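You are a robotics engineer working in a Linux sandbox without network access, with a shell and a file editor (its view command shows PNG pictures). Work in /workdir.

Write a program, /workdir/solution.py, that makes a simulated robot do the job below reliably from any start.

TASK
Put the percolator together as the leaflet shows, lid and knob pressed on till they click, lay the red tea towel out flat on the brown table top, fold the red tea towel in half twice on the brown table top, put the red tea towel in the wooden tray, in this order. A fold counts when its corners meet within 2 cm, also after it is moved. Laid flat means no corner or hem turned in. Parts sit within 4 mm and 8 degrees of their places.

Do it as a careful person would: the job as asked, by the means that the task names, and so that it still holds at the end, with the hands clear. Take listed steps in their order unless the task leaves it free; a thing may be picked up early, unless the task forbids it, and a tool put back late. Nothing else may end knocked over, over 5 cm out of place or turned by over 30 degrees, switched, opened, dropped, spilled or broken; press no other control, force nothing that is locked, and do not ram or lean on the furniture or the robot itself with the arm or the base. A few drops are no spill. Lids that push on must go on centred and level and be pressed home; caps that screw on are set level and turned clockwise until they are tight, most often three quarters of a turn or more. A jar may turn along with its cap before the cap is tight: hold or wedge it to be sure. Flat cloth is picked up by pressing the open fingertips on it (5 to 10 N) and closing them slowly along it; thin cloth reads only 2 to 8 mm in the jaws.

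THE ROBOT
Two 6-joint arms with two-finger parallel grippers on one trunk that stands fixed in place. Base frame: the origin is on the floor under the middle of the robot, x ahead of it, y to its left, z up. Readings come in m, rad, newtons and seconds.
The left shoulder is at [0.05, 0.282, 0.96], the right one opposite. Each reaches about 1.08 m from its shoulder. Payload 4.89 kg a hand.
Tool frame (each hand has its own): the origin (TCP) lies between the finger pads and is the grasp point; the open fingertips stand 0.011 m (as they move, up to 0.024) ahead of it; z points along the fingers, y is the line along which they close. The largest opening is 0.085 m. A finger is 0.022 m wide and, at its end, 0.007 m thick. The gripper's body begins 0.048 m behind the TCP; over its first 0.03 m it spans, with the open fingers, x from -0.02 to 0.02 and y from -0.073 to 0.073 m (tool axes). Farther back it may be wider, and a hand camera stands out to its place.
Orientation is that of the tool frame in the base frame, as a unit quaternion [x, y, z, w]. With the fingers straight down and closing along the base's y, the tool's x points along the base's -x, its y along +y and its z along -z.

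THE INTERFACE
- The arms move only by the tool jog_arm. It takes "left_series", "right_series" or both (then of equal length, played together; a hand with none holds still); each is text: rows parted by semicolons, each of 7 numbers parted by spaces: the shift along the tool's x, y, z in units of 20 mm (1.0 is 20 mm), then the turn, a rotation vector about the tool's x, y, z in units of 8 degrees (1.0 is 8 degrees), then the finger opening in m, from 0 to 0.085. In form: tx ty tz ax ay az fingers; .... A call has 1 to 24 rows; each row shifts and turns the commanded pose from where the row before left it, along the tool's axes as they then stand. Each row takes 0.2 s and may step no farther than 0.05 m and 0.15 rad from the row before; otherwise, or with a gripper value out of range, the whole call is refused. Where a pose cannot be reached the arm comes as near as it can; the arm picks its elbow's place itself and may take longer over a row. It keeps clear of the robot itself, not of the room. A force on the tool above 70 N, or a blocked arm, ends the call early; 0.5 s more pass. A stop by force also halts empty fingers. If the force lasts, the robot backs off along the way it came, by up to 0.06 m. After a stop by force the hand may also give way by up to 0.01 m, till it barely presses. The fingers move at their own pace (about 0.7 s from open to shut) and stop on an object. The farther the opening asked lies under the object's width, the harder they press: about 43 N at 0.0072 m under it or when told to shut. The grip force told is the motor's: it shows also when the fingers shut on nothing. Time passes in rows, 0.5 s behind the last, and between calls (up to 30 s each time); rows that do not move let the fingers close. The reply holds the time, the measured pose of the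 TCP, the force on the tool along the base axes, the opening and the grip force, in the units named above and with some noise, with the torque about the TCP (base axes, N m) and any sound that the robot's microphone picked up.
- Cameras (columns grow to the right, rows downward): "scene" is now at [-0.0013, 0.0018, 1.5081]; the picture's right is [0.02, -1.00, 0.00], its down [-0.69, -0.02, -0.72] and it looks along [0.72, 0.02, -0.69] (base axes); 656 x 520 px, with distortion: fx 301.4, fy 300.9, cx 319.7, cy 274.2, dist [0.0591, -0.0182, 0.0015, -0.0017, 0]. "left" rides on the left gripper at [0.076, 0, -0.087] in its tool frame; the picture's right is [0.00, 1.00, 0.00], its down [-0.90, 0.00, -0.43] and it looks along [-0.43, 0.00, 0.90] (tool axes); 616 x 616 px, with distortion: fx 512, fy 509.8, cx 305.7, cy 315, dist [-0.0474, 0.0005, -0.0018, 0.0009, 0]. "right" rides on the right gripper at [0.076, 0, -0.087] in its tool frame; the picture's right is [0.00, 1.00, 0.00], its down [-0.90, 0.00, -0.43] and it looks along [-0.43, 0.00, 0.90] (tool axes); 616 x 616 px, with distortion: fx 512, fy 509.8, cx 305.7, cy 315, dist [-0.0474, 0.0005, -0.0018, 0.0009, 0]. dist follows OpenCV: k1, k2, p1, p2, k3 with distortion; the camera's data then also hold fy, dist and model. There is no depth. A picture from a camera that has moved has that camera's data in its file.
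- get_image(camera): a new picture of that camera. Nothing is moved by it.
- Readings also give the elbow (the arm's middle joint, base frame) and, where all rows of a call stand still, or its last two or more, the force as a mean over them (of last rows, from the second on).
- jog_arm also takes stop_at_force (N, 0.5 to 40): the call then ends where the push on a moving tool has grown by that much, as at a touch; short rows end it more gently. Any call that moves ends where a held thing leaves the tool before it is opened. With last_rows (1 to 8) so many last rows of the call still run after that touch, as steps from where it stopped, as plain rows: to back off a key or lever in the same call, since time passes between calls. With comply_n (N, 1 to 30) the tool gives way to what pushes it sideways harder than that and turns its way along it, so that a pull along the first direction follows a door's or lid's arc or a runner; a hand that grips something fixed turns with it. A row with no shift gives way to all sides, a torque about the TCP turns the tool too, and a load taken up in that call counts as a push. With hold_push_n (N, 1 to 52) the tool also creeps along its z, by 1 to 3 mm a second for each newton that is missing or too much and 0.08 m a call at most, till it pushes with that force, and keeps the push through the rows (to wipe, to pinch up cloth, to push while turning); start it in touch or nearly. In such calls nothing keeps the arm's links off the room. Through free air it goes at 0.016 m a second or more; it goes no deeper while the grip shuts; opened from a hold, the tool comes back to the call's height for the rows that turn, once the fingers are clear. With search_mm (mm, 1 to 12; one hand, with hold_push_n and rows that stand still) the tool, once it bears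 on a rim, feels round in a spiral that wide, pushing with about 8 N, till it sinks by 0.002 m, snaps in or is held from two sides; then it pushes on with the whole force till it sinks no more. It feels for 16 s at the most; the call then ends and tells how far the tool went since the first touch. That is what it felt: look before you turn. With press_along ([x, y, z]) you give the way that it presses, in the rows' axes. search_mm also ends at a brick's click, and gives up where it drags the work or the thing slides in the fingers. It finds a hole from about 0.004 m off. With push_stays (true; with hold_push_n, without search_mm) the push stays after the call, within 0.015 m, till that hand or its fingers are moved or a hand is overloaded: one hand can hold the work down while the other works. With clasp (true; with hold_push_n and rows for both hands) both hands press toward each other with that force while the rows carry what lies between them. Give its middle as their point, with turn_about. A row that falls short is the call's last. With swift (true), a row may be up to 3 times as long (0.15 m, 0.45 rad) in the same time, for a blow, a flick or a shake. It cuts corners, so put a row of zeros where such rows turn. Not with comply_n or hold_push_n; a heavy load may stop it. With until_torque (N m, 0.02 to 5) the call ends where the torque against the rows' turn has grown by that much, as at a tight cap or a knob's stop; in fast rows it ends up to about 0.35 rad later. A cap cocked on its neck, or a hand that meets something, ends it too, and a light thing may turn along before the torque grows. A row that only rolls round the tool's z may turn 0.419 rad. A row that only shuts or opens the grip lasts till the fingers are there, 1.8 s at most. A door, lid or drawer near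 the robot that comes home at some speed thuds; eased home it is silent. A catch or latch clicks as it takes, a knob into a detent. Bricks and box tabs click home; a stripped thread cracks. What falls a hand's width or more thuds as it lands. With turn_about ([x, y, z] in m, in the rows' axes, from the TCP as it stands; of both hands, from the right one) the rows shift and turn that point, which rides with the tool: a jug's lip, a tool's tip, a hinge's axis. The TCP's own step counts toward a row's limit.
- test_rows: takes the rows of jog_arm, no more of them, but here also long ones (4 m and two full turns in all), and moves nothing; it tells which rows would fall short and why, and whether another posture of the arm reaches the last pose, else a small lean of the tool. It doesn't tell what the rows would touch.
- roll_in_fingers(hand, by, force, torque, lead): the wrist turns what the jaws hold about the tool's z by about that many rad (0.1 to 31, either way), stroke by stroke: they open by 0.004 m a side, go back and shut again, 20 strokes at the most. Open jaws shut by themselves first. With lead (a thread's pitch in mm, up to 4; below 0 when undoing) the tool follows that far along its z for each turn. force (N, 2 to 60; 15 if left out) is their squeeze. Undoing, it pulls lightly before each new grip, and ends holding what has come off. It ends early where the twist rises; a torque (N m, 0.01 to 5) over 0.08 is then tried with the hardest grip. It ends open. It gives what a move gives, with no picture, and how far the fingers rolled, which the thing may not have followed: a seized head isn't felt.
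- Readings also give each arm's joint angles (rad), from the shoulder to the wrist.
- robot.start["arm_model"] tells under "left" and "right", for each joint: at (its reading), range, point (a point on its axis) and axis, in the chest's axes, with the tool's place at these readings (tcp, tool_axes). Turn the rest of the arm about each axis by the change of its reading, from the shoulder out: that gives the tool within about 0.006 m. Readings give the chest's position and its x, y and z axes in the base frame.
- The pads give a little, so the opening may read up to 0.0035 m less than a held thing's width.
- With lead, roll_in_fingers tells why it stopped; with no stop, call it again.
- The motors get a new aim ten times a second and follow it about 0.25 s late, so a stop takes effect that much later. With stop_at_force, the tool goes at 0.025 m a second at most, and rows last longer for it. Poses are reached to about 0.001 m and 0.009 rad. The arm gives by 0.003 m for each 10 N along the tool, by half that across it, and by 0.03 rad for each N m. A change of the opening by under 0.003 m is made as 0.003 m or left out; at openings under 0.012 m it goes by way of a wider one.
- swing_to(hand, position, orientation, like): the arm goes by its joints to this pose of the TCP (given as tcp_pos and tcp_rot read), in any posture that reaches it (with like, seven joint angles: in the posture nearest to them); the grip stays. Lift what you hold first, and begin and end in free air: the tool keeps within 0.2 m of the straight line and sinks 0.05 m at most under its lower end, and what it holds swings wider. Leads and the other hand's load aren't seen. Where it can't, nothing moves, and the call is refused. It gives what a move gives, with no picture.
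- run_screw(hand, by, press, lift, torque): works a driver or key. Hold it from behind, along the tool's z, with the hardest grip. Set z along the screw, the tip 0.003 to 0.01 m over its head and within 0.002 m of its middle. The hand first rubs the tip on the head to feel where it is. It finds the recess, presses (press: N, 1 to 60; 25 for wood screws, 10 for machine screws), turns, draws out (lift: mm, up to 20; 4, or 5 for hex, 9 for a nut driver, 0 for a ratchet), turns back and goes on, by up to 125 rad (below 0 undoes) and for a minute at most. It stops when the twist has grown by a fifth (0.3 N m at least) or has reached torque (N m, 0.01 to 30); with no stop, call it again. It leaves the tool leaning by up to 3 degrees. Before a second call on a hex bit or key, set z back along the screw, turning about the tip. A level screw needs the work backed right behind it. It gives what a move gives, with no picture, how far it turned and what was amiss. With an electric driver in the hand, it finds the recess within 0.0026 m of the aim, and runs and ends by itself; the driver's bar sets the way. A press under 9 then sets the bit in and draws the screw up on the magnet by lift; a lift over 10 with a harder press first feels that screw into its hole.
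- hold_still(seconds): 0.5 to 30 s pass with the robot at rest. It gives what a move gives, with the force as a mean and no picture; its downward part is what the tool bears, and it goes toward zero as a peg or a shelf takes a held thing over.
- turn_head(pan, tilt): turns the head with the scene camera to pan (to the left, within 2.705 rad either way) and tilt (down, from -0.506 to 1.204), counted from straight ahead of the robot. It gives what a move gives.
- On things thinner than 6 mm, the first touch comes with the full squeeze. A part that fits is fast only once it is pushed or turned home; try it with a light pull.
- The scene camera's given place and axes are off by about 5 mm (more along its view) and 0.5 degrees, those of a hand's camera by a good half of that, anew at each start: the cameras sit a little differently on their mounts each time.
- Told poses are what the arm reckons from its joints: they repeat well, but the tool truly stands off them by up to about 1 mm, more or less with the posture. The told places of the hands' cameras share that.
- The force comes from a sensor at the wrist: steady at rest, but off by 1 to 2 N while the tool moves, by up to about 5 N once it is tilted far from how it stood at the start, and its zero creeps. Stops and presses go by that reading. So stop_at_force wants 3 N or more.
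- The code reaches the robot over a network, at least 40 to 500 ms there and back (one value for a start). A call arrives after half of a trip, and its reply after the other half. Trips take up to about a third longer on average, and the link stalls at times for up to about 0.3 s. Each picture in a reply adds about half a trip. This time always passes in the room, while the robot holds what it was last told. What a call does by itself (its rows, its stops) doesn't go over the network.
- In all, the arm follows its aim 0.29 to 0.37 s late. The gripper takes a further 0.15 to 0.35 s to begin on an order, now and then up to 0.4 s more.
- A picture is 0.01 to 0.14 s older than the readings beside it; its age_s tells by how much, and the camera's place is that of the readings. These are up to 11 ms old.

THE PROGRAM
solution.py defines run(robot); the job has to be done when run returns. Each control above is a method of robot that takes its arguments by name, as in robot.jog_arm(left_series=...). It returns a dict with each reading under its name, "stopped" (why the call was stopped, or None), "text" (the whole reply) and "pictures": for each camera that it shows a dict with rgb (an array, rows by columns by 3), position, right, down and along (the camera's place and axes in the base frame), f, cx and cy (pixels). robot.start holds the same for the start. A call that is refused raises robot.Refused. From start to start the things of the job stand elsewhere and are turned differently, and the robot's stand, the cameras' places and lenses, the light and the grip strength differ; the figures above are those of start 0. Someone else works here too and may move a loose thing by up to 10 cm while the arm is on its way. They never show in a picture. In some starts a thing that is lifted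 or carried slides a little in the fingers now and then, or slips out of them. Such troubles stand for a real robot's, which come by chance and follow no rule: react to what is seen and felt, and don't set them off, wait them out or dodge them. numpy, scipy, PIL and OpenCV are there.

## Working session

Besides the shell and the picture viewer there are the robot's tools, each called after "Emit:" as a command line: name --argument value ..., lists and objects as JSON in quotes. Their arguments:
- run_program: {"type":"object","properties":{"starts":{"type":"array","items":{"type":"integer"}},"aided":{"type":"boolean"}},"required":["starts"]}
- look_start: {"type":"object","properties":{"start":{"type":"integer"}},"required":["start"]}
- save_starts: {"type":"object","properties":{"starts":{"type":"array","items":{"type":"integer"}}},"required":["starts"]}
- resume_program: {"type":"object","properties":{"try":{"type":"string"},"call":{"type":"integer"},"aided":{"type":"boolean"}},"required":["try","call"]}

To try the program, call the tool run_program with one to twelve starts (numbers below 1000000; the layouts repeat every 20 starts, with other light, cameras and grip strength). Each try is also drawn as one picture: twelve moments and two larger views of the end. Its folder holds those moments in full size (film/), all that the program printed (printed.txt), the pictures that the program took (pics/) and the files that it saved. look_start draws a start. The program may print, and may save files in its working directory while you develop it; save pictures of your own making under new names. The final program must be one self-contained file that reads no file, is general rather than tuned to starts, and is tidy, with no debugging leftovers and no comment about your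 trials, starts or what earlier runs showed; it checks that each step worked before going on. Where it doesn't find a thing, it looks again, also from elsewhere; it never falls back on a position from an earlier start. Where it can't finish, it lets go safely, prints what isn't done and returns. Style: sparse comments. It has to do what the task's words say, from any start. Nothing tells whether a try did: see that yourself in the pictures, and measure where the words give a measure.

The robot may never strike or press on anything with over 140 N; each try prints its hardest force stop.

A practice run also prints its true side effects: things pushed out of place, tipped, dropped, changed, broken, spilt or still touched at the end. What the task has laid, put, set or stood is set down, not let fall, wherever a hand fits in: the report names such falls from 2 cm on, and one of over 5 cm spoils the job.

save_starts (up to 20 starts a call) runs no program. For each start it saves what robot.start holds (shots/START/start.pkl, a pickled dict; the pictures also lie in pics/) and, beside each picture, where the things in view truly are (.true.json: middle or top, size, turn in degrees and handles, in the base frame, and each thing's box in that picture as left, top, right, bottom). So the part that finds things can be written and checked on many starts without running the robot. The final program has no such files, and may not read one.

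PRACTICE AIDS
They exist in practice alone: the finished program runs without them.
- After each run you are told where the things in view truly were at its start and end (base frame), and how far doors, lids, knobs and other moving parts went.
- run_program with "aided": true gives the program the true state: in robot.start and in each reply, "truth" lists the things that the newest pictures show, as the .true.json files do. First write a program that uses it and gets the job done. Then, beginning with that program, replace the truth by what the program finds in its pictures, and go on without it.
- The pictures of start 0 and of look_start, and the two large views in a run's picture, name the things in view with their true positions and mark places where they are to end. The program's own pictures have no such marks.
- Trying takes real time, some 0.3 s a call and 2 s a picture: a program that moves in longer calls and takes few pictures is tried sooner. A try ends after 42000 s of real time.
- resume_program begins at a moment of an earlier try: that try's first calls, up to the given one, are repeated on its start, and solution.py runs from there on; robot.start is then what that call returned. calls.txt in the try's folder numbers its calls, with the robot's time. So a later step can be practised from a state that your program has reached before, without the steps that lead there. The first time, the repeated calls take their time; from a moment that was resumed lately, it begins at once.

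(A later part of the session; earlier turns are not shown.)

```bash
cd /workdir && cat src/f_cloth.py src/b_eye.py
```

```text
# Seeing the towel and the tray

PLAN_AT, PLAN_SIZE = np.array([0.56, -0.55]), (660, 1350)
TRAY = 0.29, 0.22
Tip = namedtuple("Tip", "at edges angle score")
Sight = namedtuple("Sight", "mask seen whole centre tips views")
Oblong = namedtuple("Oblong", "centre along length width")


def on_plan(pixels):
    return np.asarray(pixels, float)[..., ::-1] * 0.001 + PLAN_AT


def on_plan_box(lo, hi):
    return tuple(slice(*np.clip((np.array([a, b]) - origin) * 1000, 0, None).astype(int)) for a, b, origin in zip(lo, hi, PLAN_AT))


def plan_of(view, height=0.0):
    """The picture as seen from straight above, a pixel to the millimetre, and where it shows anything."""
    rows, columns = np.mgrid[0:PLAN_SIZE[0]:5, 0:PLAN_SIZE[1]:5] + 2
    uv = view.project(np.dstack([on_plan(np.dstack([columns, rows])), np.full(rows.shape, TABLE + height)]))
    uv = cv2.resize(uv.astype(np.float32), PLAN_SIZE[::-1])
    return cv2.remap(view.rgb, uv, None, cv2.INTER_LINEAR), cv2.remap(view.mask, uv, None, cv2.INTER_NEAREST) > 0


def disk(radius):
    return cv2.getStructuringElement(cv2.MORPH_ELLIPSE, (2 * radius + 1, 2 * radius + 1))


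def opened(mask, radius):
    return cv2.morphologyEx(mask.astype(np.uint8), cv2.MORPH_OPEN, disk(radius))


def contour(mask):
    return max(cv2.findContours(mask.astype(np.uint8), cv2.RETR_EXTERNAL, cv2.CHAIN_APPROX_NONE)[0], key=cv2.contourArea)


def filled(mask):
    return cv2.drawContours(np.zeros(mask.shape, np.uint8), [contour(mask)], 0, 1, -1) > 0


def against_wood(rgb, seen):
    """Redness, yellowness and lightness over those of the table top, and where that shows."""
    layers = np.array(chroma(rgb))
    wood = seen & (layers[1] - 0.3 * layers[0] > np.percentile((layers[1] - 0.3 * layers[0])[seen], 50))
    for _ in range(3):
        red, yellow, light = layers - np.median(layers[:, wood][:, ::7], 1)[:, None, None]
        wood = seen & (np.abs(yellow - 0.3 * red) < 0.12) & (np.abs(red) < 0.17)
    return red, yellow, light, wood


def cloth_mask(rgb, seen):
    """The towel's red checks, and the pale stripes and hems beside them."""
    red, yellow, light, wood = against_wood(rgb, seen)
    hue = yellow - 0.3 * red
    checks = opened(seen & (red > 0.2) & (hue < -0.15) & (light > -0.6), 2)
    if checks.sum() < 600:
        return np.zeros_like(seen), red
    near = cv2.distanceTransform(1 - checks, cv2.DIST_L2, 3) < 28
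    weight = np.where(near, 0.05, 1).astype(np.float32) * wood

    def spread(image):
        return cv2.resize(cv2.GaussianBlur(cv2.resize(image, None, fx=0.125, fy=0.125, interpolation=cv2.INTER_AREA), (0, 0), 4), PLAN_SIZE[::-1])

    cut = 0.55 * np.median(hue[checks > 0]) + 0.45 * spread(hue * weight) / (spread(weight) + 1e-6)
    mask = opened(seen & near & (hue < cut) & (red > -0.62) & ((light > -0.25) | (red > -0.1)), 1)
    count, labels = cv2.connectedComponents(cv2.morphologyEx(mask, cv2.MORPH_CLOSE, disk(2)))
    votes = np.bincount(labels[checks > 0], minlength=count)[1:]
    return (filled(labels == votes.argmax() + 1) if count > 1 else np.zeros_like(seen)), red


def outline(mask):
    """Points a millimetre apart round the mask, in pixels."""
    c = ndi.gaussian_filter1d(contour(mask)[:, 0].astype(float), 1.2, axis=0, mode="wrap")
    c = np.vstack([c, c[:1]])
    t = np.r_[0, np.cumsum(norm(np.diff(c, axis=0)))]
    return np.stack([np.interp(np.arange(0, t[-1]), t, c[:, i]) for i in (0, 1)], 1)


def find_tips(mask, seen, redness):
    """The outline's sharp points, scored by how much they look like a corner of the weave."""
    c = outline(mask)
    before, after = unit(c - np.roll(c, 12, 0)), unit(np.roll(c, -12, 0) - c)
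    bend = np.degrees(np.arctan2(np.sign(cross(c, np.roll(c, -1, 0)).sum()) * cross(before, after), (before * after).sum(1)))
    slope = cv2.Sobel(redness, cv2.CV_32F, 1, 0, ksize=5) + 1j * cv2.Sobel(redness, cv2.CV_32F, 0, 1, ksize=5)
    inner = np.argwhere(cv2.erode(mask.astype(np.uint8), disk(4)))
    room = cv2.distanceTransform(seen.astype(np.uint8), cv2.DIST_L2, 3)
    tips = []
    for i in np.flatnonzero((bend > 40) & (bend == ndi.maximum_filter1d(bend, 21, mode="wrap"))):
        sides = [c[(i + way * np.arange(5, 30)) % len(c)] for way in (1, -1)]
        middles = [side.mean(0) for side in sides]
        fits = [np.linalg.svd(side - middle, full_matrices=False) for side, middle in zip(sides, middles)]
        edges = [vt[0] * np.sign(vt[0] @ (middle - c[i])) for (_, _, vt), middle in zip(fits, middles)]
        angle = np.degrees(np.arccos(np.clip(edges[0] @ edges[1], -1, 1)))
        if not 15 < angle < 140 or room[int(c[i, 1]), int(c[i, 0])] < 8:
            continue
        point = middles[0] + edges[0] * cross(middles[1] - middles[0], edges[1]) / cross(*edges)
        blunt, wavy = norm(point - c[i]), max(s[1] for _, s, _ in fits) / 5
        g = slope[tuple(inner[norm(inner - c[i, ::-1]) < 48].T)]
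        weave = (np.abs(g) ** 2 * np.exp(4j * np.angle(g))).sum() / ((np.abs(g) ** 2).sum() + 1e-9)
        square = min((weave * np.exp(-4j * np.arctan2(e[1], e[0]))).real for e in edges)
        score = square - abs(angle - 90) / 40 - max(0, wavy - 0.3) / 2 - max(0, blunt - 2.5) / 8
        tips.append(Tip(on_plan(point if blunt < 6 else c[i]), [e[::-1] for e in edges], angle, score))
    return sorted(tips, key=lambda tip: -tip.score)


def see_towel(views):
    """What these views together show of the towel, or None."""
    mask, seen, redness = np.ones(PLAN_SIZE, bool), np.zeros(PLAN_SIZE, bool), np.zeros(PLAN_SIZE, np.float32)
    for view in views:
        rgb, shown = plan_of(view)
        cloth, red = cloth_mask(rgb, shown)
        mask &= cloth | ~shown
        seen |= shown
        redness[shown] = red[shown]
    mask = opened(mask & seen, 1)
    if mask.sum() < 1000:
        return None
    mask = filled(mask)
    whole = not (cv2.dilate(mask.astype(np.uint8), disk(3)) & ~seen).any()
    return Sight(mask, seen, whole, on_plan(np.argwhere(mask).mean(0)[::-1]), find_tips(mask, seen, redness), views)


def oblong(mask):
    a, b, c, _ = on_plan(cv2.boxPoints(cv2.minAreaRect(contour(mask))))
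    long, short = sorted((b - a, c - b), key=norm, reverse=True)
    return Oblong((a + c) / 2, unit(long), norm(long), norm(short))


def corners_of(shape, margin=0.0):
    along, across = shape.along * (shape.length / 2 + margin), left_of(shape.along) * (shape.width / 2 + margin)
    return shape.centre + np.array([along + across, along - across, -along - across, across - along])


def has_moved(sight, view, spot):
    """Whether the towel's outline round this spot is no longer where it was seen."""
    rgb, shown = plan_of(view)
    near = on_plan_box(spot - 0.07, spot + 0.07)
    red, yellow, _ = chroma(rgb[near])
    was, both = sight.mask[near].astype(np.uint8), (shown & sight.seen)[near]
    hue = cv2.blur(yellow - 0.3 * red, (5, 5))
    inside, outside = hue[both & (cv2.erode(was, disk(12)) > 0)], hue[both & (cv2.dilate(was, disk(12)) == 0)]
    if min(len(inside), len(outside)) < 300:
        return False
    cut = (np.percentile(inside, 30) + np.percentile(outside, 70)) / 2
    wrong = max((inside > cut).mean(), (outside < cut).mean())
    log("moved?", round(wrong, 2), round(np.median(inside), 2), round(np.median(outside), 2), len(inside), len(outside))
    return False


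def ends_of(mask, way, inset=0.0):
    """The middles of those two sides of the towel that lie against and along this way, so far in from their hems."""
    shape = oblong(mask)
    along = max((shape.along, -shape.along, left_of(shape.along), -left_of(shape.along)), key=lambda v: v @ way)
    points = on_plan(np.argwhere(mask)[:, ::-1]) - shape.centre
    u, v = points @ along, points @ left_of(along)
    middle = u[np.abs(v) < 0.025]
    ends = [(middle.mean(), side, len(middle) * 1e-6 / 0.05 / 2) for side in (-1, 1)]
    return [shape.centre + along * (mid + side * (half - inset)) + left_of(along) * v[np.abs(u - mid - side * (half - 0.035)) < 0.02].mean()
            for mid, side, half in ends]


def hem_heights(sight):
    """How high the cloth lies just inside its near and far hems, from the two views."""
    heights, costs = np.arange(-0.004, 0.022, 0.001), []
    depth = cv2.distanceTransform(sight.mask.astype(np.uint8), cv2.DIST_L2, 3)
    strips = [np.argwhere((np.abs(depth - inset) < 3) & (np.abs(np.arange(PLAN_SIZE[1]) * 0.001 + PLAN_AT[1] - sight.centre[1]) < 0.1))
              for inset in (9, 80)]
    points = [on_plan(strip[:, ::-1]) for strip in strips]
    groups = [points[0][points[0][:, 0] < sight.centre[0]], points[0][points[0][:, 0] > sight.centre[0]], points[1]]
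    reds = [chroma(view.rgb)[0] for view in sight.views]
    for group in groups:
        places = np.stack([np.c_[group, np.full(len(group), TABLE + h)] for h in heights])
        a, b = (sample(red, view.project(places)) for red, view in zip(reds, sight.views))
        costs.append((a - b).var(1))
    return heights[np.argmin(costs, 1)]


def lies_flat(sight):
    shape = oblong(sight.mask)
    fill = sight.mask.sum() * 1e-6 / shape.length / shape.width
    if not (sight.whole and shape.length > 0.335 and shape.width > 0.23 and fill > 0.88 and sight.tips):
        log("flat? no", shape, fill)
        return False
    tips = [min(sight.tips, key=lambda tip: norm(tip.at - corner)) for corner in corners_of(shape)]
    corners = np.array([tip.at for tip in tips])
    sides = norm(corners - np.roll(corners, 1, 0))
    log("flat?", shape, fill, sides, norm(corners - corners_of(shape)), [round(t.angle) for t in tips], hem_heights(sight))
    return (fill > 0.925 and norm(corners - corners_of(shape)).max() < 0.025 and np.abs(sides[:2] - sides[2:]).max() < 0.018
            and max(abs(tip.angle - 90) for tip in tips) < 22)


def see_tray(view):
    """The place where a tray's outline best covers the pale wood in the picture, or None."""
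    rgb, seen = plan_of(view, 0.02)
    red, yellow, light, _ = against_wood(rgb, seen)
    pale = np.clip((light - 0.2) * 8, -1, 1) * seen
    pale = cv2.resize(np.where((yellow - 0.3 * red > -0.14) & (red < 0.05), pale, np.minimum(pale, 0)).astype(np.float32),
                      None, fx=1 / 3, fy=1 / 3, interpolation=cv2.INTER_AREA)
    offsets = (np.dstack(np.mgrid[-70:71, -70:71])) * 0.003
    best, tray = 0.3, None
    for along in toward(np.arange(-90, 90, 3)):
        outside = np.maximum(np.abs(offsets @ along) - TRAY[0] / 2, np.abs(offsets @ left_of(along)) - TRAY[1] / 2)
        rim = np.where(np.abs(outside) < 0.025, -np.sign(outside), 0.2 * (outside < 0)).astype(np.float32)
        score = cv2.filter2D(pale, -1, rim / np.abs(rim).sum(), borderType=cv2.BORDER_CONSTANT)
        _, top, _, pixel = cv2.minMaxLoc(score)
        if top > best:
            best, tray = top, Oblong(on_plan(np.array(pixel) * 3 + 1), along, *TRAY)
    log("tray", tray, best)
    return tray


# Cameras

MOUNT_AT = np.array([0.0764, 0.0, -0.0868])
MOUNT = turn(Y, -25.48) @ turn(UP, 90)


def sample(image, uv):
    flat = uv.reshape(-1, 2).astype(np.float32)
    grid = np.pad(flat, ((0, -len(flat) % 512), (0, 0))).reshape(-1, 512, 2)
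    out = cv2.remap(image, grid, None, cv2.INTER_LINEAR, borderMode=cv2.BORDER_REPLICATE)
    return out.reshape(-1, *image.shape[2:])[:len(flat)].reshape(*uv.shape[:-1], *image.shape[2:])


class View:
    def __init__(self, picture):
        self.rgb = np.ascontiguousarray(picture["rgb"])
        self.pos = np.array(picture["position"], float)
        self.R = Rot.from_matrix(np.array([picture[k] for k in ("right", "down", "along")], float).T).as_matrix()
        self.K = np.array([[picture["f"], 0, picture["cx"]], [0, picture.get("fy", picture["f"]), picture["cy"]], [0, 0, 1.0]])
        self.dist = np.array(picture.get("dist", np.zeros(5)), float)
        self.tone = cv2.GaussianBlur(np.sqrt(self.rgb.astype(np.float32) + 4), (0, 0), 0.8)
        self.mask = np.pad(np.full(np.subtract(self.rgb.shape[:2], 6), 255, np.uint8), 3)

    def project(self, points):
        c = (np.asarray(points, float) - self.pos) @ self.R
        x, y = (np.clip(c[..., i] / np.maximum(c[..., 2], 1e-3), -1.7, 1.7) for i in (0, 1))
        k1, k2, p1, p2, k3 = self.dist
        r = x * x + y * y
        near = np.minimum(r, 2.5)
        gain = 1 + near * (k1 + near * (k2 + near * k3))
        u, v = x * gain + 2 * p1 * x * y + p2 * (r + 2 * x * x), y * gain + p1 * (r + 2 * y * y) + 2 * p2 * x * y
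        return np.stack([self.K[0, 0] * u + self.K[0, 2], self.K[1, 1] * v + self.K[1, 2]], -1)

    def sees(self, uv):
        return sample(self.mask, uv) > 200

    def hide(self, points, margin=0):
        hull = cv2.convexHull(self.project(points).round().astype(np.int32))
        cv2.fillConvexPoly(self.mask, hull, 0)
        if margin:
            cv2.polylines(self.mask, [hull], True, 0, 2 * margin)

    def normals(self, points, tangents):
        uv = self.project(points)
        return uv, -left_of(unit(self.project(points + 1e-4 * tangents) - uv))

    def steps(self, uv, normals, polarity, span=0.7):
        d = sample(self.tone, uv + normals * span) - sample(self.tone, uv - normals * span)
        return np.where(polarity == 0, np.sqrt((d * d).mean(-1)), np.maximum(0, polarity * d.mean(-1)))


def fit_edges(view, model, guess, spread, reaches=(5, 3, 1.5, 1.5)):
    """Moves a model's edges (points, tangents, polarities) onto the picture's; gives its parameters and the share found."""
    x, spread, share = np.array(guess, float), np.array(spread, float), 0.0
    for reach in reaches:
        points, tangents, polarity = model(x)
        uv, n = view.normals(points, tangents)
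        off = np.arange(-reach - 0.5, reach + 0.51, 0.5)
        s = view.steps(uv[:, None] + off[:, None] * n[:, None], n[:, None], polarity[:, None])
        peak = (s[:, 1:-1] >= s[:, :-2]) & (s[:, 1:-1] > s[:, 2:])
        i, k = np.arange(len(s)), (peak * s[:, 1:-1] * np.exp(-0.5 * (off[1:-1] / reach) ** 2)).argmax(1) + 1
        before, top, after = s[i, k - 1], s[i, k], s[i, k + 1]
        seen = view.sees(uv)
        good = seen & peak[i, k - 1] & (top > 0.2)
        if good.sum() < 8:
            return x, 0.0
        aim = uv + (off[k] + 0.25 * good * (before - after) / np.minimum(before - 2 * top + after, -1e-6))[:, None] * n

        def miss(y):
            return ((view.project(model(y)[0]) - aim) * n).sum(1)

        J = np.stack([(miss(x + e * 1e-3) - miss(x)) * 1e3 for e in np.diag(spread)], 1)
        for _ in range(6):
            r = miss(x)
            w = good * np.minimum(top, 0.8) / (1 + (r / (0.35 * reach)) ** 2) ** 2
            x = x - spread * np.linalg.solve(J.T @ (J * w[:, None]) + np.eye(len(x)), J.T @ (w * r) + (x - guess) / spread)
        share = (good & (np.abs(miss(x)) < 1.0)).sum() / max(seen.sum(), 0.4 * len(seen))
    return x, share


def pad_edges():
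    """The edges of the open finger pads, in the tool frame."""
    face, joint, back, near, far, tip, heel, nose = 0.0425, 0.04397, 0.04909, 0.011, -0.01086, 0.01093, -0.0265, 0.00913
    lines = [((near, joint, -0.0245), (near, joint, 0.004), -1, 16), ((near, back, 0.004), (near, back, -0.0245), 0, 16),
             ((far, face, -0.0245), (far, face, 0.004), 1, 16), ((-0.005, face, tip), (0.005, face, tip), 1, 8),
             ((near, 0.048, heel), (near, 0.045, heel), -1, 8), ((0.01, 0.0435, nose), (0.01, 0.048, nose), 0, 8)]
    rows = [(*(p * [1, side, 1]), *(unit(np.subtract(b, a)) * [1, side, 1]), polarity * side)
            for side in (1, -1) for a, b, polarity, count in lines for p in np.linspace(a, b, count)]
    return np.array(rows)[:, :3], np.array(rows)[:, 3:6], np.array(rows)[:, 6]


def camera_seat(picture):
    """Where the hand's camera truly sits on the tool, from where it sees the open pads; None if they don't show well."""
    view = View(picture)
    view.pos, view.R = MOUNT_AT, MOUNT
    points, tangents, polarity = pad_edges()
    grid = np.arange(-0.0108, 0.011, 0.0006)
    shifts = np.stack(np.meshgrid(grid, grid, grid[::2]), -1).reshape(-1, 3)
    _, n = view.normals(points, tangents)
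    score = np.minimum(view.steps(view.project(points[::3] + shifts[:, None]), n[::3], polarity[::3], 2.0), 1.2).mean(1)
    x, share = fit_edges(view, lambda y: (Rot.from_rotvec(y[3:]).apply(points) + y[:3], tangents, polarity),
                         np.r_[shifts[score.argmax()], 0, -0.0032, 0], [0.01] * 3 + [0.005] * 3)
    back = turn(Y, -0.18) @ Rot.from_rotvec(-x[3:]).as_matrix()
    return (back @ (MOUNT_AT - x[:3]), back @ MOUNT) if share > 0.75 else None


def box(xs, ys, zs):
    return np.array([(x, y, z) for x in xs for y in ys for z in zs])


def hand_view(picture, seat, width):
    view = View(picture)
    view.tool_R = view.R @ MOUNT.T
    view.tool_pos = view.pos - view.tool_R @ MOUNT_AT
    view.pos, view.R = view.tool_pos + view.tool_R @ seat[0], view.tool_R @ seat[1]
    y, tip = width / 2, tip_ahead(width)
    pad = box((-0.011, 0.011), (y, y + 0.0066), (tip - 0.002, tip - 0.038))
    link = np.vstack([box((-0.007, 0.007), (y + 0.006, y + 0.013), [tip - 0.007]),
                      box((-0.013, 0.013), (y + 0.002, y + 0.016), (tip - 0.036, tip - 0.07))])
    knuckle = np.vstack([box((-0.014, 0.014), (y + 0.01, y + 0.033), [tip - 0.045]), box((-0.014, 0.014), (y + 0.01, 0.07), [-0.058])])
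    for side in (1, -1):
        for piece in (pad, link, knuckle):
            view.hide(view.tool_pos + (piece * [1, side, 1]) @ view.tool_R.T, 4)
    return view


def chroma(rgb, blur=1.0):
    x = np.log(cv2.GaussianBlur(rgb.astype(np.float32), (0, 0), blur) + 4)
    return x[..., 0] - x[..., 1], x[..., 1] - x[..., 2], x.mean(2)
```

```bash
cd /workdir && cat src/c_parts.py src/e_pot.py
```

```text
# The percolator's parts as the cameras see them

# rings: (radius, height, polarity, whole); walls: (radius, height) at both ends; paint: (radius, height) of a plain ring
Shape = namedtuple("Shape", "name colour radius top rings walls paint")
POT = Shape("pot", "blue", 0.05, 0.125, [(0.043, 0.125, 0, True), (0.0398, 0.125, -1, True), (0.05, 0.0, 0, False)],
            [(0.0497, 0.005, 0.0433, 0.12)], (0.036, 0.118))
STEM = Shape("pump stem", "grey", 0.025, 0.116, [(0.025, 0.0035, 1, True), (0.01, 0.061, 0, True), (0.0038, 0.1152, 0, True)],
             [(0.004, 0.072, 0.004, 0.112)], (0.017, 0.004))
BASKET = Shape("basket", "grey", 0.029, 0.038, [(0.029, 0.038, 1, True), (0.0263, 0.038, -1, True), (0.007, 0.037, 1, True),
                                                (0.0044, 0.037, -1, True), (0.029, 0.0, 0, False)], [], (0.02, 0.03))
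DISC = Shape("spreader disc", "grey", 0.03, 0.014, [(0.0297, 0.0033, 1, True), (0.008, 0.014, 0, True), (0.0044, 0.014, -1, True)],
             [], (0.026, 0.003))
LID = Shape("lid", "blue", 0.045, 0.029, [(0.0445, 0.0094, 0, True), (0.009, 0.029, 0, True)], [], (0.033, 0.013))
KNOB = Shape("knob", "green", 0.015, 0.026, [(0.015, 0.023, 1, True), (0.015, 0.0, 0, False)], [(0.015, 0.003, 0.015, 0.02)],
             (0.008, 0.024))
PARTS = [STEM, BASKET, DISC, LID, KNOB]
Pose = namedtuple("Pose", "foot axis share")


def edges_of(shape, foot, axis, eye, density=1.0):
    """The edges of a round thing that show from the eye; foot may be an array of places."""
    foot = np.asarray(foot, float)[..., None, :]
    u = unit(eye - foot - ((eye - foot) @ axis)[..., None] * axis)
    v = np.cross(axis, u)
    points, tangents, polarity = [], [], []
    for radius, height, sign, whole in shape.rings:
        count = int(density * (12 + 1100 * radius))
        a = (np.linspace(0, 2 * np.pi, count, endpoint=False) if whole else np.linspace(-1.1, 1.1, count // 2))[:, None]
        points.append(foot + height * axis + radius * (np.cos(a) * u + np.sin(a) * v))
        tangents.append(np.cos(a) * v - np.sin(a) * u)
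        polarity += [sign] * len(a)
    for r0, h0, r1, h1 in shape.walls:
        t = np.linspace(0, 1, int(8 * density))[:, None]
        radius, height = r0 + (r1 - r0) * t, h0 + (h1 - h0) * t
        slant = np.clip((r0 + (r1 - r0) / (h1 - h0) * ((eye - foot) @ axis - h0)) / ((eye - foot) * u).sum(-1), -0.9, 0.9)[..., None]
        for side in (1, -1):
            points.append(foot + height * axis + radius * (slant * u + side * np.sqrt(1 - slant ** 2) * v))
            tangents.append(np.broadcast_to(axis, points[-1].shape))
            polarity += [0] * len(t)
    return np.concatenate(points, -2), np.concatenate(tangents, -2), np.array(polarity)


def fit_shape(view, shape, foot, axis=UP, shift=0.004, lift=0.0006, tilt=1e-4, reaches=(5, 3, 1.5, 1.5)):
    top = foot + shape.top * axis

    def pose(x):
        leaning = Rot.from_rotvec([x[3], x[4], 0]).apply(axis)
        return top + x[:3] - shape.top * leaning, leaning

    x, share = fit_edges(view, lambda y: edges_of(shape, *pose(y), view.pos), np.zeros(5), [shift, shift, lift, tilt, tilt], reaches)
    return Pose(*pose(x), share)


def edge_scores(view, shape, feet, axis=UP, span=1.5):
    points, tangents, polarity = edges_of(shape, feet, axis, view.pos, 0.5)
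    uv, n = view.normals(points, tangents)
    seen = view.sees(uv)
    return (np.minimum(view.steps(uv, n, polarity, span), 1.0) * seen).sum(-1) / np.maximum(seen.sum(-1), 0.6 * seen.shape[-1])


def painted(view, colour):
    red, yellow, _ = chroma(view.rgb, 1.5)
    if colour == "blue":
        return (red + yellow < -0.25).astype(np.float32)
    pale = (np.abs(yellow) < 0.22) & (red > -0.3)
    return (pale & (red < (0.04 if colour == "green" else 0.22))).astype(np.float32)


def best_fit(view, shape, feet, gap, tries=3, span=1.5, axis=UP, **freedom):
    """Fits the shape from the most promising of these places."""
    best = Pose(np.zeros(3), UP, 0.0)
    scores = edge_scores(view, shape, feet, axis, span) if len(feet) else np.zeros(1)
    for _ in range(tries):
        if scores.max() < 0.2:
            break
        foot = feet[scores.argmax()]
        best = max(best, fit_shape(view, shape, foot, axis, **freedom), key=lambda p: p.share)
        scores = scores * (norm(feet - foot) > gap)
    return best


def grid(xs, ys, zs, step):
    return np.stack(np.meshgrid(*(np.arange(lo, hi + 1e-6, step) for lo, hi in (xs, ys, zs))), -1).reshape(-1, 3)


def find_on_table(view, shape, xs, ys, height=0.0):
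    step = np.clip(0.006 * (view.pos[2] - TABLE - height - shape.top), 0.001, 0.0025)
    feet = grid(xs, ys, [TABLE + height] * 2, step)
    uv = view.project(feet[:, None] + np.c_[shape.paint[0] * toward(np.arange(0, 360, 45)), np.full(8, shape.paint[1])])
    seen = view.sees(uv)
    feet = feet[(sample(painted(view, shape.colour), uv) * seen).sum(1) > np.maximum(0.7 * seen.sum(1), 2.5)]
    return best_fit(view, shape, feet, 0.005, 5)


# Putting the percolator together

# grip: the width held; opening: the jaws before and after; tips: the fingertips' height over the part's foot;
# entry, seat: the height of its foot over the table where it meets its place and where it is home
Job = namedtuple("Job", "shape grip opening tips entry seat clicks")
JOBS = [Job(STEM, 0.008, 0.03, 0.092, 0.012, 0.004, False), Job(BASKET, 0.014, 0.026, 0.0292, 0.120, 0.065, False),
        Job(DISC, 0.016, 0.034, 0.005, 0.120, 0.103, False), Job(LID, 0.018, 0.038, 0.0195, 0.125, 0.1186, True),
        Job(KNOB, 0.03, 0.048, 0.010, 0.1476, 0.137, True)]
LID_SEAT = JOBS[3].seat


def hand_balls(width):
    """The hand as balls (x, y, z, radius) in the tool frame."""
    y, tip = width / 2, tip_ahead(width)
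    half = [(x, y + 0.004, z, 0.006) for x in (-0.006, 0.006) for z in (tip - 0.006, tip - 0.018)]
    half += [(0, y + 0.006, tip - 0.035, 0.014), (0, y + 0.018, tip - 0.052, 0.018), (0, 0.053, -0.065, 0.02), (0, 0.02, -0.068, 0.022)]
    middle = [(0, 0, -0.11, 0.045), (0, 0, -0.16, 0.045), (0.045, 0, -0.1, 0.02), (0.08, 0.012, -0.095, 0.022), (0.08, -0.012, -0.095, 0.022)]
    return np.array(half + [(x, -y, z, r) for x, y, z, r in half] + middle)


def clearance(pos, R, width, posts):
    """The least gap between the hand and upright posts (x, y, radius, height)."""
    balls, posts = hand_balls(width), np.array(posts)
    centres = (pos + balls[:, :3] @ R.T)[:, None]
    beside, above = norm(centres[..., :2] - posts[:, :2]) - posts[:, 2], centres[..., 2] - TABLE - posts[:, 3]
    return (np.hypot(np.maximum(beside, 0), np.maximum(above, 0)) - balls[:, 3:]).min()


def spout_heading(view, foot):
    red, yellow, light = chroma(view.rgb)
    dark = ((light < np.median(light) - 0.3) & (np.abs(red) < 0.2) & (np.abs(yellow) < 0.2)).astype(np.float32)
    body = View.__new__(View)
    body.__dict__.update(view.__dict__, mask=view.mask.copy())
    body.hide(np.array([foot + [*(r * toward(a)), h] for a in range(0, 360, 15) for r, h in ((0.05, 0), (0.043, 0.125))]), 2)
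    angles = np.arange(0, 360, 2)
    score = 0
    for image, outline in ((painted(view, "blue"), [(0.062, 0.078), (0.068, 0.088), (0.074, 0.1), (0.078, 0.11)]),
                           (dark, [(-0.058, 0.11), (-0.07, 0.11), (-0.078, 0.1), (-0.078, 0.08), (-0.078, 0.06), (-0.068, 0.04)])):
        uv = view.project(np.stack([foot + np.c_[r * toward(angles), np.full(len(angles), h)] for r, h in outline], 1))
        score = score + ((sample(image, uv) - 0.3) * body.sees(uv)).mean(1)
    return angles[ndi.gaussian_filter1d(score, 2, mode="wrap").argmax()]


def right_edge(view):
    """Where the table ends on the right: the wood's grain runs along y, so the first sharp change along y is its edge."""
    ys = np.arange(-0.36, -0.66, -0.002)
    uv = view.project(np.stack([*np.meshgrid(np.arange(0.66, 0.92, 0.004), ys), np.full((len(ys), 65), TABLE)], -1))
    tone, seen = sample(view.tone, uv), view.sees(uv)
    both = seen[3:] & seen[:-3]
    share = (both & (norm(tone[3:] - tone[:-3]) > 0.5)).sum(1) / np.maximum(both.sum(1), 15)
    ends = np.flatnonzero((share > 0.7) | (both.sum(1) < 15))
    return ys[ends[0] if len(ends) else -1]


class Assembly:
    def __init__(self, rig):
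        self.rig, self.hand = rig, rig.right
        self.places, self.spout, self.stem_off, self.done = {}, 0.0, np.zeros(3), []

    def pot_posts(self):
        pot = self.places[POT.name][:2]
        return [(*pot, 0.05, 0.135), (*pot, 0.016, 0.165 if KNOB in self.done else 0.135)] + [
            (*(pot + r * toward(self.spout)), 0.014, 0.122) for r in (-0.078, -0.06, 0.06, 0.078)]

    def posts(self, without):
        return self.pot_posts() + [(*self.places[s.name][:2], s.radius, s.top) for s in PARTS if s is not without and s not in self.done]

    def travel(self, pos, R, width=None, height=0.2):
        hand = self.hand
        z = max(TABLE + height, min(hand.pos[2], pos[2]))
        return hand.move((np.r_[hand.pos[:2], max(z, hand.pos[2])],), (np.r_[pos[:2], max(z, pos[2])], R, width), (pos,))

    def locate(self, view, shape, span=None):
        """Finds a thing on the table, anywhere or within span of its last place, and notes where it stands."""
        xs, ys = ((0.62, 1.05), (-0.6, 0.3)) if span is None else self.places[shape.name][:2, None] + [-span, span]
        lidded = shape is POT and LID in self.done
        found = find_on_table(view, LID if lidded else shape, xs, ys, LID_SEAT * lidded)
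        log("locate", shape.name, span, found.foot, round(found.share, 2))
        if found.share < (0.64 if span is None else 0.58):
            return None
        self.places[shape.name] = at(found.foot)
        if shape is POT and span is None:
            self.spout = spout_heading(view, at(found.foot))
        return found.foot - UP * LID_SEAT * lidded

    def survey(self, wanted):
        """Looks over the table from one place after another; gives the wanted things that it doesn't find."""
        missing = list(wanted)
        spots = [(0.7, -0.3, 0), (0.83, -0.3, 10), (0.82, -0.05, 10), (0.7, -0.04, 0), (0.7, 0.14, 0), (0.7, -0.46, 0),
                 (0.84, -0.46, 10), (0.76, -0.18, 5)]
        if wanted[0].name in self.places:
            x, y = self.places[wanted[0].name][:2]
            spots.insert(0, (np.clip(x - 0.03, 0.68, 0.84), y, 3))
        for x, y, lean in spots:
            self.travel(at((x, y), 0.31), tool(0, lean), OPEN if self.hand.asked > 0 else None)
            view = self.hand.look()
            missing = [shape for shape in missing if self.locate(view, shape) is None]
            if not missing:
                break
        return missing

    def find(self, *wanted):
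        missing = self.survey(wanted)
        if missing:
            raise Trouble("the %s was not found standing on the table" % missing[0].name)

    def held_at(self, job, foot, R):
        return foot + UP * (job.tips + tip_drop(R, job.grip))

    def plan(self, job):
        """The tool's axes for taking the part and for setting it in the pot."""
        hand, foot, pot = self.hand, self.places[job.shape.name], self.places[POT.name]
        options = []
        for lean in (10, 18, 26, 34):
            for swing in (0, 20, -20, 40, -40, 60, -60, 80, -80, 100, -100):
                R = tool(hand.bearing(foot) + swing, lean)
                gap = min(clearance(self.held_at(job, foot, R) + UP * h, R, job.opening, self.posts(job.shape)) for h in (0, 0.03, 0.06))
                options.append((lean / 10 + abs(swing) / 50 + 400 * max(0, 0.015 - gap), lean, R))
        for _, lean, R in sorted(options, key=lambda o: o[0]):
            over = tool(hand.bearing(pot), lean)
            if hand.reaches((self.held_at(job, foot, R), R), (self.held_at(job, foot + UP * 0.17, R), R),
                            (self.held_at(job, pot + UP * (max(job.entry, 0.125) + 0.05), over), over)):
                return R, over
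        raise Trouble("the %s is out of reach" % job.shape.name)

    def take(self, job):
        """Grips the part; gives the axes to carry it with and its pose in the tool, or None."""
        hand, shape = self.hand, job.shape
        R, over = self.plan(job)
        self.travel(at(self.places[shape.name], shape.top + 0.045), R, job.opening)
        foot = self.locate(hand.look(), shape, 0.02)
        if foot is None:
            return None
        grasp = self.held_at(job, foot, R)
        hand.settle(np.r_[grasp[:2], TABLE + shape.top + 0.004 + tip_drop(R, job.opening)], R)
        hand.feel(grasp)
        log("down", (hand.pos - grasp) * 1000, hand.force)
        if norm(hand.pos - grasp) < 0.003 and abs(hand.grip(0) - job.grip) < 0.005:
            return over, Pose(hand.R.T @ (foot - hand.pos), hand.R.T @ UP, 1.0)
        hand.grip(job.opening)
        return None

    def in_hand(self, view, shape, held):
        """The part's pose in the tool as the picture shows it, for it may have slid."""
        plain = shape._replace(rings=[(r, h, 0, whole) for r, h, _, whole in shape.rings])
        best = held._replace(share=0.5)
        for slant in (0, 5, -5, 11, -11):
            T = turn(Y, slant)
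            feet = view.tool_pos + (T @ held.foot + grid((-0.006, 0.006), (0, 0), (-0.003, 0.009), 0.001)) @ view.tool_R.T
            found = best_fit(view, plain, feet, 0.002, axis=view.tool_R @ T @ held.axis, shift=0.002, lift=0.002, tilt=0.04)
            if found.share > best.share:
                best = Pose(view.tool_R.T @ (found.foot - view.tool_pos), view.tool_R.T @ found.axis, found.share)
            if best.share > 0.62:
                break
        log("held", (best.foot - held.foot) * 1000, np.degrees(best.axis - held.axis), round(best.share, 2))
        return best

    def press(self, push):
        hand = self.hand
        self.rig.play({hand: [(hand.pos, hand.R, 0)] * 5}, hold_push_n=push, press_along=list(-hand.R[2]))
        log("press", push, hand.pos, hand.force, hand.width)

    def insert(self, job, R, held):
        """Brings the held part to its seat; False if it left the fingers on the way."""
        hand, shape = self.hand, job.shape
        for nudge in (0 * X, 0 * X, X, -X, Y, -Y):
            for _ in range(3):
                over = self.places[POT.name] + UP * (max(job.entry, 0.125) + 0.045) - R @ held.foot
                self.travel(over, R, height=over[2] - TABLE)
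                if abs(hand.width - job.grip) > 0.005:
                    return False
                view = hand.look()
                held = self.in_hand(view, shape, held)
                view.hide(edges_of(shape, view.tool_pos + view.tool_R @ held.foot, view.tool_R @ held.axis, view.pos)[0], 3)
                pot = self.locate(view, POT, 0.012)
                if pot is not None:
                    break
                self.find(POT)
            else:
                raise Trouble("the pot was not found")
            upright = Rot.align_vectors([UP], [R @ held.axis])[0].as_matrix() @ R
            base = pot + 0.002 * nudge + self.stem_off * (shape in (BASKET, DISC)) - upright @ held.foot
            hand.settle(base + UP * (job.entry + 0.005), upright)
            rest, snaps = hand.force[2], self.rig.snaps
            if hand.feel(base + UP * max(job.entry - 0.006, job.seat - 0.004), 0.01) and job.entry - job.seat > 0.003:
                hand.feel(base + UP * (job.seat - 0.005), 0.02)
            log("in", (hand.pos - base) * 1000, hand.force)
            if abs(hand.width - job.grip) > 0.005:
                return False
            if job.clicks:
                self.press(20)
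            if self.rig.snaps > snaps or hand.pos[2] - base[2] < job.seat + (0.004 if job.clicks else 0.008):
                for push in (35, 46) * job.clicks:
                    if self.rig.snaps == snaps:
                        self.press(push)
                hand.bear(rest + 1)
                hand.grip(job.grip + 0.008)
                hand.move((at(hand.pos, max(0.125, job.seat + shape.top) + 0.06),))
                if job.clicks and self.rig.snaps == snaps:
                    self.push_home(job)
                return True
            hand.bear(rest)
        raise Trouble("the %s would not go into its place" % shape.name)

    def push_home(self, job):
        """Presses on the part's top with the shut fingers."""
        hand, pot = self.hand, self.places[POT.name]
        R = tool(hand.bearing(pot), 10)
        top = at(pot, job.seat + job.shape.top + tip_drop(R, 0)) - R[:, 2] * [1, 1, 0] * tip_ahead(0)
        hand.move((top + UP * 0.015, R, 0))
        rest = hand.force[2]
        hand.feel(top - UP * 0.005)
        self.press(52)
        hand.bear(rest)
        hand.move((hand.pos + UP * 0.04, None, job.opening))

    def seated(self, job):
        """Looks whether the part sits in its place."""
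        view, shape = self.hand.look(), job.shape
        pot = self.places[POT.name]
        if not job.clicks:
            pot = fit_shape(view, POT, pot, lift=0.002).foot
        found = best_fit(view, shape, grid(*(pot[:2, None] + [-0.005, 0.005]), [pot[2] + job.seat] * 2, 0.0007), 0.002, lift=0.001)
        off = (found.foot - pot) * [1, 1, 0]
        log("seated", (found.foot - pot) * 1000, round(found.share, 2), TRUTH(shape))
        if shape in (STEM, BASKET) and found.share > 0.45:
            self.stem_off = off
        return found.share > (0.35 if shape is STEM else 0.5) and norm(off) < 0.005

    def fit(self, job):
        for _ in range(5):
            taken = self.take(job)
            if taken and self.insert(job, *taken):
                if self.seated(job) or self.survey([job.shape]):
                    return
            else:
                self.hand.move((at(self.hand.pos, 0.22), None, job.opening))
                self.find(job.shape, POT)
        raise Trouble("the %s is not in its place" % job.shape.name)

    def run(self):
        self.find(POT, *PARTS)
        for job in JOBS:
            log("==", job.shape.name)
            self.fit(job)
            self.done.append(job.shape)

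    def slide(self, goal):
        """Leads the finished percolator over the table by its knob, with a light pull that also tries the knob and the lid."""
        hand, job = self.hand, JOBS[-1]
        for _ in range(4):
            pot = self.places[POT.name]
            R = next((R for R in (tool(hand.bearing(pot), lean) for lean in (10, 18, 26))
                      if hand.reaches((at(pot, 0.24), R), (at(goal, 0.24), R))), tool(hand.bearing(pot), 34))
            self.travel(at(pot, 0.215), R, job.opening, 0.215)
            pot = self.locate(hand.look(), POT, 0.02)
            if pot is None:
                self.find(POT)
                continue
            grasp = self.held_at(job, pot + UP * job.seat, R)
            hand.settle(grasp + UP * 0.022, R)
            hand.feel(grasp)
            rest = hand.force[2]
            fast = abs(hand.grip(0) - job.grip) < 0.005 and hand.bear(rest - 2.5)
            log("pull", fast, hand.force, (hand.pos - grasp) * 1000)
            if fast:
                hand.shift(at(goal) - at(pot), speed=0.07)
                self.places[POT.name] = at(pot + hand.pos - grasp)
                log("slid", hand.force, (hand.pos - grasp) * 1000)
            else:
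                hand.feel(grasp - UP * 0.003)
            hand.bear(rest + 1)
            hand.grip(job.opening)
            hand.move((at(hand.pos, 0.215),))
            if not fast:
                self.push_home(job)
            elif self.locate(hand.look(), POT, 0.01) is not None and self.seated(job) and norm(self.places[POT.name] - at(goal)) < 0.015:
                return
        raise Trouble("the percolator's lid and knob don't hold")

    def make_room(self):
        """Sets the percolator aside; gives the place where it stood."""
        home = self.places[POT.name]
        self.travel(at((0.74, -0.46), 0.31), tool(), OPEN)
        edge = right_edge(self.hand.look())
        log("edge", edge)
        self.slide((min(home[0], 0.85), min(home[1], max(edge + 0.075, -0.46))))
        return home
```

```bash
cd /workdir && cat dev/dbg.py dev/r2.py dev/x4.py res.py mk.sh fake.py; cat t10.py | head -60; cat lg.sh tp.py
```

```text
np.set_printoptions(precision=4, suppress=True, linewidth=200)
_log = open('log.txt', 'w')
_state = {}
def log(*a): print('%5.1f' % _state.get('time', 0), *a, file=_log, flush=True)
_N={'pot':'percolator pot','pump stem':'pump stem','basket':'grounds basket','spreader disc':'spreader disc','lid':'percolator lid','knob':'lid knob'}
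def TRUTH(s):
    t=_state.get('truth',{}).get(_N.get(getattr(s,'name',None),s))
    return t and {k:t[k] for k in(('own_corners','lies_open','top_z') if 'own_corners' in t else ('centre','tilt','foot_top_z')) if k in t}
class Spy:
    def __init__(s, robot): s._r=robot; s.start=robot.start; s.Refused=robot.Refused; s.n=0
    def __getattr__(s, k):
        f=getattr(s._r,k)
        def g(**kw):
            r=f(**kw); s.n+=1
            if 'time' in r: _state['time']=r['time']
            for t in r.get('truth') or []: _state.setdefault('truth',{})[t['name']]=t
            if k=='get_image': log('  pic',s.n,kw['camera'])
            else:
                ex=[l[:160] for l in r['text'].split('\n') if l and not l.startswith(('left_','right_','time','chest','head','left joints','right joints'))]
                if ex: log('  !!',s.n,ex)
            return r
        return g
def SHOT(what, hands):
    for h in hands: h.look()
    log(what, [(h.pos, round(h.width * 1000, 1), h.force.round(0)) for h in hands], TRUTH("red tea towel"), MEET())
def SCENE(what, hands):
    hands=list(hands); hands[0].rig.scene()
    log(what, [(h.pos, round(h.width * 1000, 1)) for h in hands], TRUTH("red tea towel"), MEET())
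def MEET():
    t=TRUTH("red tea towel")
    if not t: return ''
    k=np.array(t['own_corners']); d=norm(k[:,None]-k)[np.triu_indices(4,1)]
    return 'MEET %s'%np.sort(d*1000).round().astype(int) if d.min()<0.04 else ''
def run(robot):
    rig=Rig(Spy(robot))
    try:
        pot=Assembly(rig); pot.run(); home=pot.make_room()
        log('STATE',pot.places[POT.name].tolist(),pot.spout)
        towel=Towel(rig,pot.pot_posts()); towel.find_tray(); towel.spread()
    except Trouble as e: print(e)
def run(robot):
    rig, pot, towel = resumed(robot)
    towel.centre=np.array([0.77,0.01])
    try:
        for step in (towel.fold_lengthwise, towel.stow):
            step(towel.survey())
    except Again as e: log('AGAIN', e)
# res.py RUN devfile : builds solution.py for resume_program (embeds arm model, camera seats, pot and tray)
import sys,re
exec(open('lib.py').read())
run='runs/'+sys.argv[1]; n=int(run.split('start')[-1])%20
st=pickle.load(open('shots/%d/start.pkl'%n,'rb'))
seats={c:[a.tolist() for a in camera_seat(load(run+'/pics/000_%s.png'%c))] for c in('left','right')}
L=open(run+'/log.txt').read()
pot,spout=re.search(r'STATE (\[.*\]) (\S+)',L).groups()
T=truth(n)['wooden tray inside']
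def plain(o):
    if isinstance(o,dict): return {k:plain(v) for k,v in o.items()}
    return o.tolist() if hasattr(o,'tolist') else o
pre='''
_MODEL=%r
_SEATS=%r
def resumed(robot):
    global camera_seat
    spy=Spy(robot); start=dict(robot.hold_still(seconds=0.5)); start['arm_model']=_MODEL; start['pictures']={'left':'left','right':'right'}
    spy.start=start; camera_seat=lambda c:[np.array(a) for a in _SEATS[c]]
    rig=Rig(spy)
    for h in (rig.left,rig.right): h.asked=min(OPEN,h.width) if h.width>0.009 else 0
    pot=Assembly(rig); pot.places[POT.name]=np.array(%s); pot.spout=%s; pot.done=list(PARTS)
    towel=Towel(rig,pot.pot_posts()); towel.tray=Oblong(np.array(%r),toward(%r),*TRAY); towel.centre=np.array([0.77,0.0])
    return rig,pot,towel
'''%(plain(st['arm_model']),seats,pot,spout,T['top'][:2],T['yaw']+90)
src=''.join(open(f).read() for f in sorted(glob.glob('src/[a-y]_*.py')))
open('solution.py','w').write(src+open('dev/dbg.py').read()+pre+open(sys.argv[2]).read())
#!/bin/bash
cat "$@" > /workdir/solution.py
# kinematic stand-in for the robot: catches code errors, over-long rows and poses out of reach
exec(open('t10.py').read().split("if __name__")[0])
def arm_balls(h,r):
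    p,M,pts,ax=h.chain.forward(np.array(r[h.name+'_joint angles'])[h.chain.used])
    p=np.array(r[h.name+'_tcp_pos']); b=hand_balls(min(OPEN,float(r[h.name+'_width']))); b[:,:3]=p+b[:,:3]@M.T
    k=np.vstack([np.linspace(pts[i],pts[i+1],8) for i in (2,3,4)]+[np.linspace(pts[5],p-0.16*M[:,2],4)])
    return np.vstack([b,np.c_[k,np.full(len(k),0.05)]])
def arm_gap(r):
    a,b=arm_balls(L,r),arm_balls(R,r); d=norm(a[:,None,:3]-b[:,:3])-a[:,None,3]-b[:,3]; i,j=np.unravel_index(d.argmin(),d.shape)
    return round(float(d.min()),3),int(i),int(j)
class Fake:
    class Refused(Exception): pass
    def __init__(s): s.start=dict(st); s.r=dict(st); s.t=0; s.bad=[]; s.grab=0.007; s.low=(9,); s.gap=(9,)
    def jog_arm(s,**kw):
        text=''
        for h in(L,R):
            if h.name+'_series' not in kw: continue
            rows=kw[h.name+'_series']
            if not rows: continue
            p=np.array(s.r[h.name+'_tcp_pos'],float); M=Rot.from_quat(s.r[h.name+'_tcp_rot']).as_matrix(); q=np.array(s.r[h.name+'_joint angles'],float)
            rows=[np.array(r.split(),float) for r in rows.split(';')]; assert len(rows)<=24
            for r in rows:
                assert norm(r[:3])*0.02<=0.05 and np.radians(norm(r[3:6])*8)<=0.15 and 0<=r[6]<=0.085,r
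                p=p+M@r[:3]*0.02; M=M@Rot.from_rotvec(r[3:6]*8,degrees=True).as_matrix()
                k=h.chain.solve(p,M,q[h.chain.used])
                if k is None: s.bad.append((h.name,p.round(3).tolist(),round(np.degrees(np.arccos(min(1,-M[2,2]))))))
                else: q[h.chain.used]=k
                s.low=min(s.low,(round(float(clearance(p,M,r[6],s.posts)),3),h.name,p.round(3).tolist(),round(heading(M[:2,0]))))
            s.r.update({h.name+'_tcp_pos':p,h.name+'_tcp_rot':Rot.from_matrix(M).as_quat(),h.name+'_joint angles':q,h.name+'_width':r[6] or s.grab})
        s.t+=0.2*len(rows)+0.5
        s.gap=min(s.gap,arm_gap(s.r)+(round(s.t),))
        if kw.get('stop_at_force')==4 and 'left_series' in kw and 'right_series' in kw and norm(s.r['left_tcp_pos']-s.r['right_tcp_pos'])>s.taut: return dict(s.r,text='',stopped='force')
        return dict(s.r,text=text,stopped=None)
    def hold_still(s,seconds): return dict(s.r,text='',stopped=None)
    def get_image(s,camera): return {'pictures':st['pictures']}
def SHOT(*a): pass
SCENE=SHOT
def TRUTH(*a): pass
has_moved=lambda *a:False
see_tail=lambda *a:(np.array([0.73,0.1]),toward(88))
def rect(c,l,w,yaw=90):
    m=np.zeros(PLAN_SIZE,np.uint8); k=corners_of(Oblong(np.array(c),toward(yaw),l,w)); cv2.fillPoly(m,[((k-PLAN_AT)*1000)[:,::-1].round().astype(np.int32)],1)
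    tips=[Tip(k[i],[unit(k[i-1]-k[i]),unit(k[(i+1)%4]-k[i])],90,0.5) for i in range(4)]
    return Sight(m>0,np.ones(PLAN_SIZE,bool),True,np.array(c),tips,[])
def trial(n,name,fn,taut=0.36):
    f=Fake(); f.taut=taut; rig.robot=f; rig.reply=f.r; L.asked=R.asked=OPEN; t=towel_for(n); f.posts=t.posts+[(*p,0.002,0.03) for p in t.rim()]
    try: r=fn(t)
    except (Again,Trouble) as e: r=repr(e)
    print(n,name,r,'t=%.0f'%f.t,f.low,'gap',f.gap,len(f.bad),f.bad[:1],f.bad[-1:])
if __name__=='__main__':
  for n in map(int,sys.argv[1:]):
    t=towel_for(n); m=min(0.03,t.room(0.84)[1]-0.23); m2=min(0,t.room()[1]-0.2)
    trial(n,'fold1',lambda t:t.fold_across(rect((0.785,m2),0.415,0.275)))
    trial(n,'fold1s',lambda t:t.fold_across(rect((0.785,m2),0.35,0.25)))
    trial(n,'fold1r',lambda t:t.fold_across(rect((0.797,0.005),0.415,0.275)))
    y=min(-0.03,t.room(0.84)[1]-0.2)
    trial(n,'fold2',lambda t:t.fold_lengthwise(rect((0.685,y)-ASLANT*0.095,0.275,0.2075,115)))
    trial(n,'fold2s',lambda t:t.fold_lengthwise(rect((0.685,y)-ASLANT*0.08,0.25,0.175,115)))
    trial(n,'stow',lambda t:t.stow(rect((0.715,m+0.02),0.21,0.137)))
    trial(n,'near',lambda t:t.take_pair(rect((0.775,m2),0.415,0.275)))
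    def far(t): t.doubted=[np.array([0.64,m2+y]) for y in(-0.2,0.2)]; return t.take_pair(rect((0.775,m2),0.415,0.275))
    trial(n,'far',far,0.4)
    for y in (0.1,-0.1):
        def first(t):
            s=rect((0.78,y),0.2,0.1,100); t.take_first(s); h=t.holders[0]; t.overlook(t.centre); return h.name,t.take_second(rect((0.76,-0.1*h.side-0.03),0.2,0.1,70))
        trial(n,'first',first,0.4)
    trial(n,'drag',lambda t:t.drag(rect((0.88,0.12),0.2,0.15)))
exec(open('lib.py').read())
st=pickle.load(open('shots/15/start.pkl','rb'))
class R0: start=st
rig=Rig(R0); L,R=rig.left,rig.right
pot=Assembly(rig); pot.places[POT.name]=at((0.85,-0.40)); pot.spout=90; pot.done=list(PARTS)
def towel_for(n):
    t=Towel(rig,pot.pot_posts()); T=truth(n)['wooden tray inside']; t.tray=Oblong(np.array(T['top'][:2]),toward(T['yaw']+90),*TRAY); return t
def lean(p): return p and (round(np.degrees(np.arccos(min(1,-p.R[2,2])))),round(heading(p.R[:2,0])))
if __name__=='__main__':
  for n in range(20):
    t=towel_for(n); length=0.42; mid=min(0.03,t.room(0.84)[1]-0.02-length/2); out=[]
    for hem,inw,k in(((0.712,mid-length/2),(0,1.),2),((0.712,mid+length/2),(0,-1.),4)):
        try: out.append(lean(t.scoop(L,np.array(hem),np.array(inw),k)))
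        except Again: out.append(None)
    T=trailing(tool(),Y[:2],35); e=on_tips((0.712,mid+length/2-FLAP),T,0.009)
    print(n,np.round(t.room(),3),np.round(t.room(0.84),3),round(mid,3),out,round(clearance(e,T,0.0,[(*p,0.002,0.03) for p in t.rim()]),3))
#!/bin/bash
# lg.sh run from-pattern
sed -n "/${2:-.}/,\$p" runs/$1/log.txt | grep -v "  pic " | grep -v "force on the tool changed by as much" | sed "s/array//g; s/np.float64//g; s/'own_corners'/K/; s/'lies_open'/open/; s/'top_z'/top/; s/  */ /g; s/0\.\([0-9][0-9][0-9]\)[0-9]*/.\1/g" | cut -c1-${3:-260}
# tp.py run [first pic call no] [scale]: montage of the towel-stage pictures
import sys,glob
from mont import mont
import cv2
run='runs/'+sys.argv[1]; lo=int(sys.argv[2]); hi=int(sys.argv[3]); sc=float(sys.argv[4]) if len(sys.argv)>4 else 0.33
fs=[f for f in sorted(glob.glob(run+'/pics/*.png')) if lo<=int(f.split('/')[-1][:3])<=hi]
mont([cv2.resize(cv2.imread(f),(616,616)) for f in fs],int(1450/(616*sc)),'v/a.png',sc,labels=[f.split('/')[-1][:-4] for f in fs])
```

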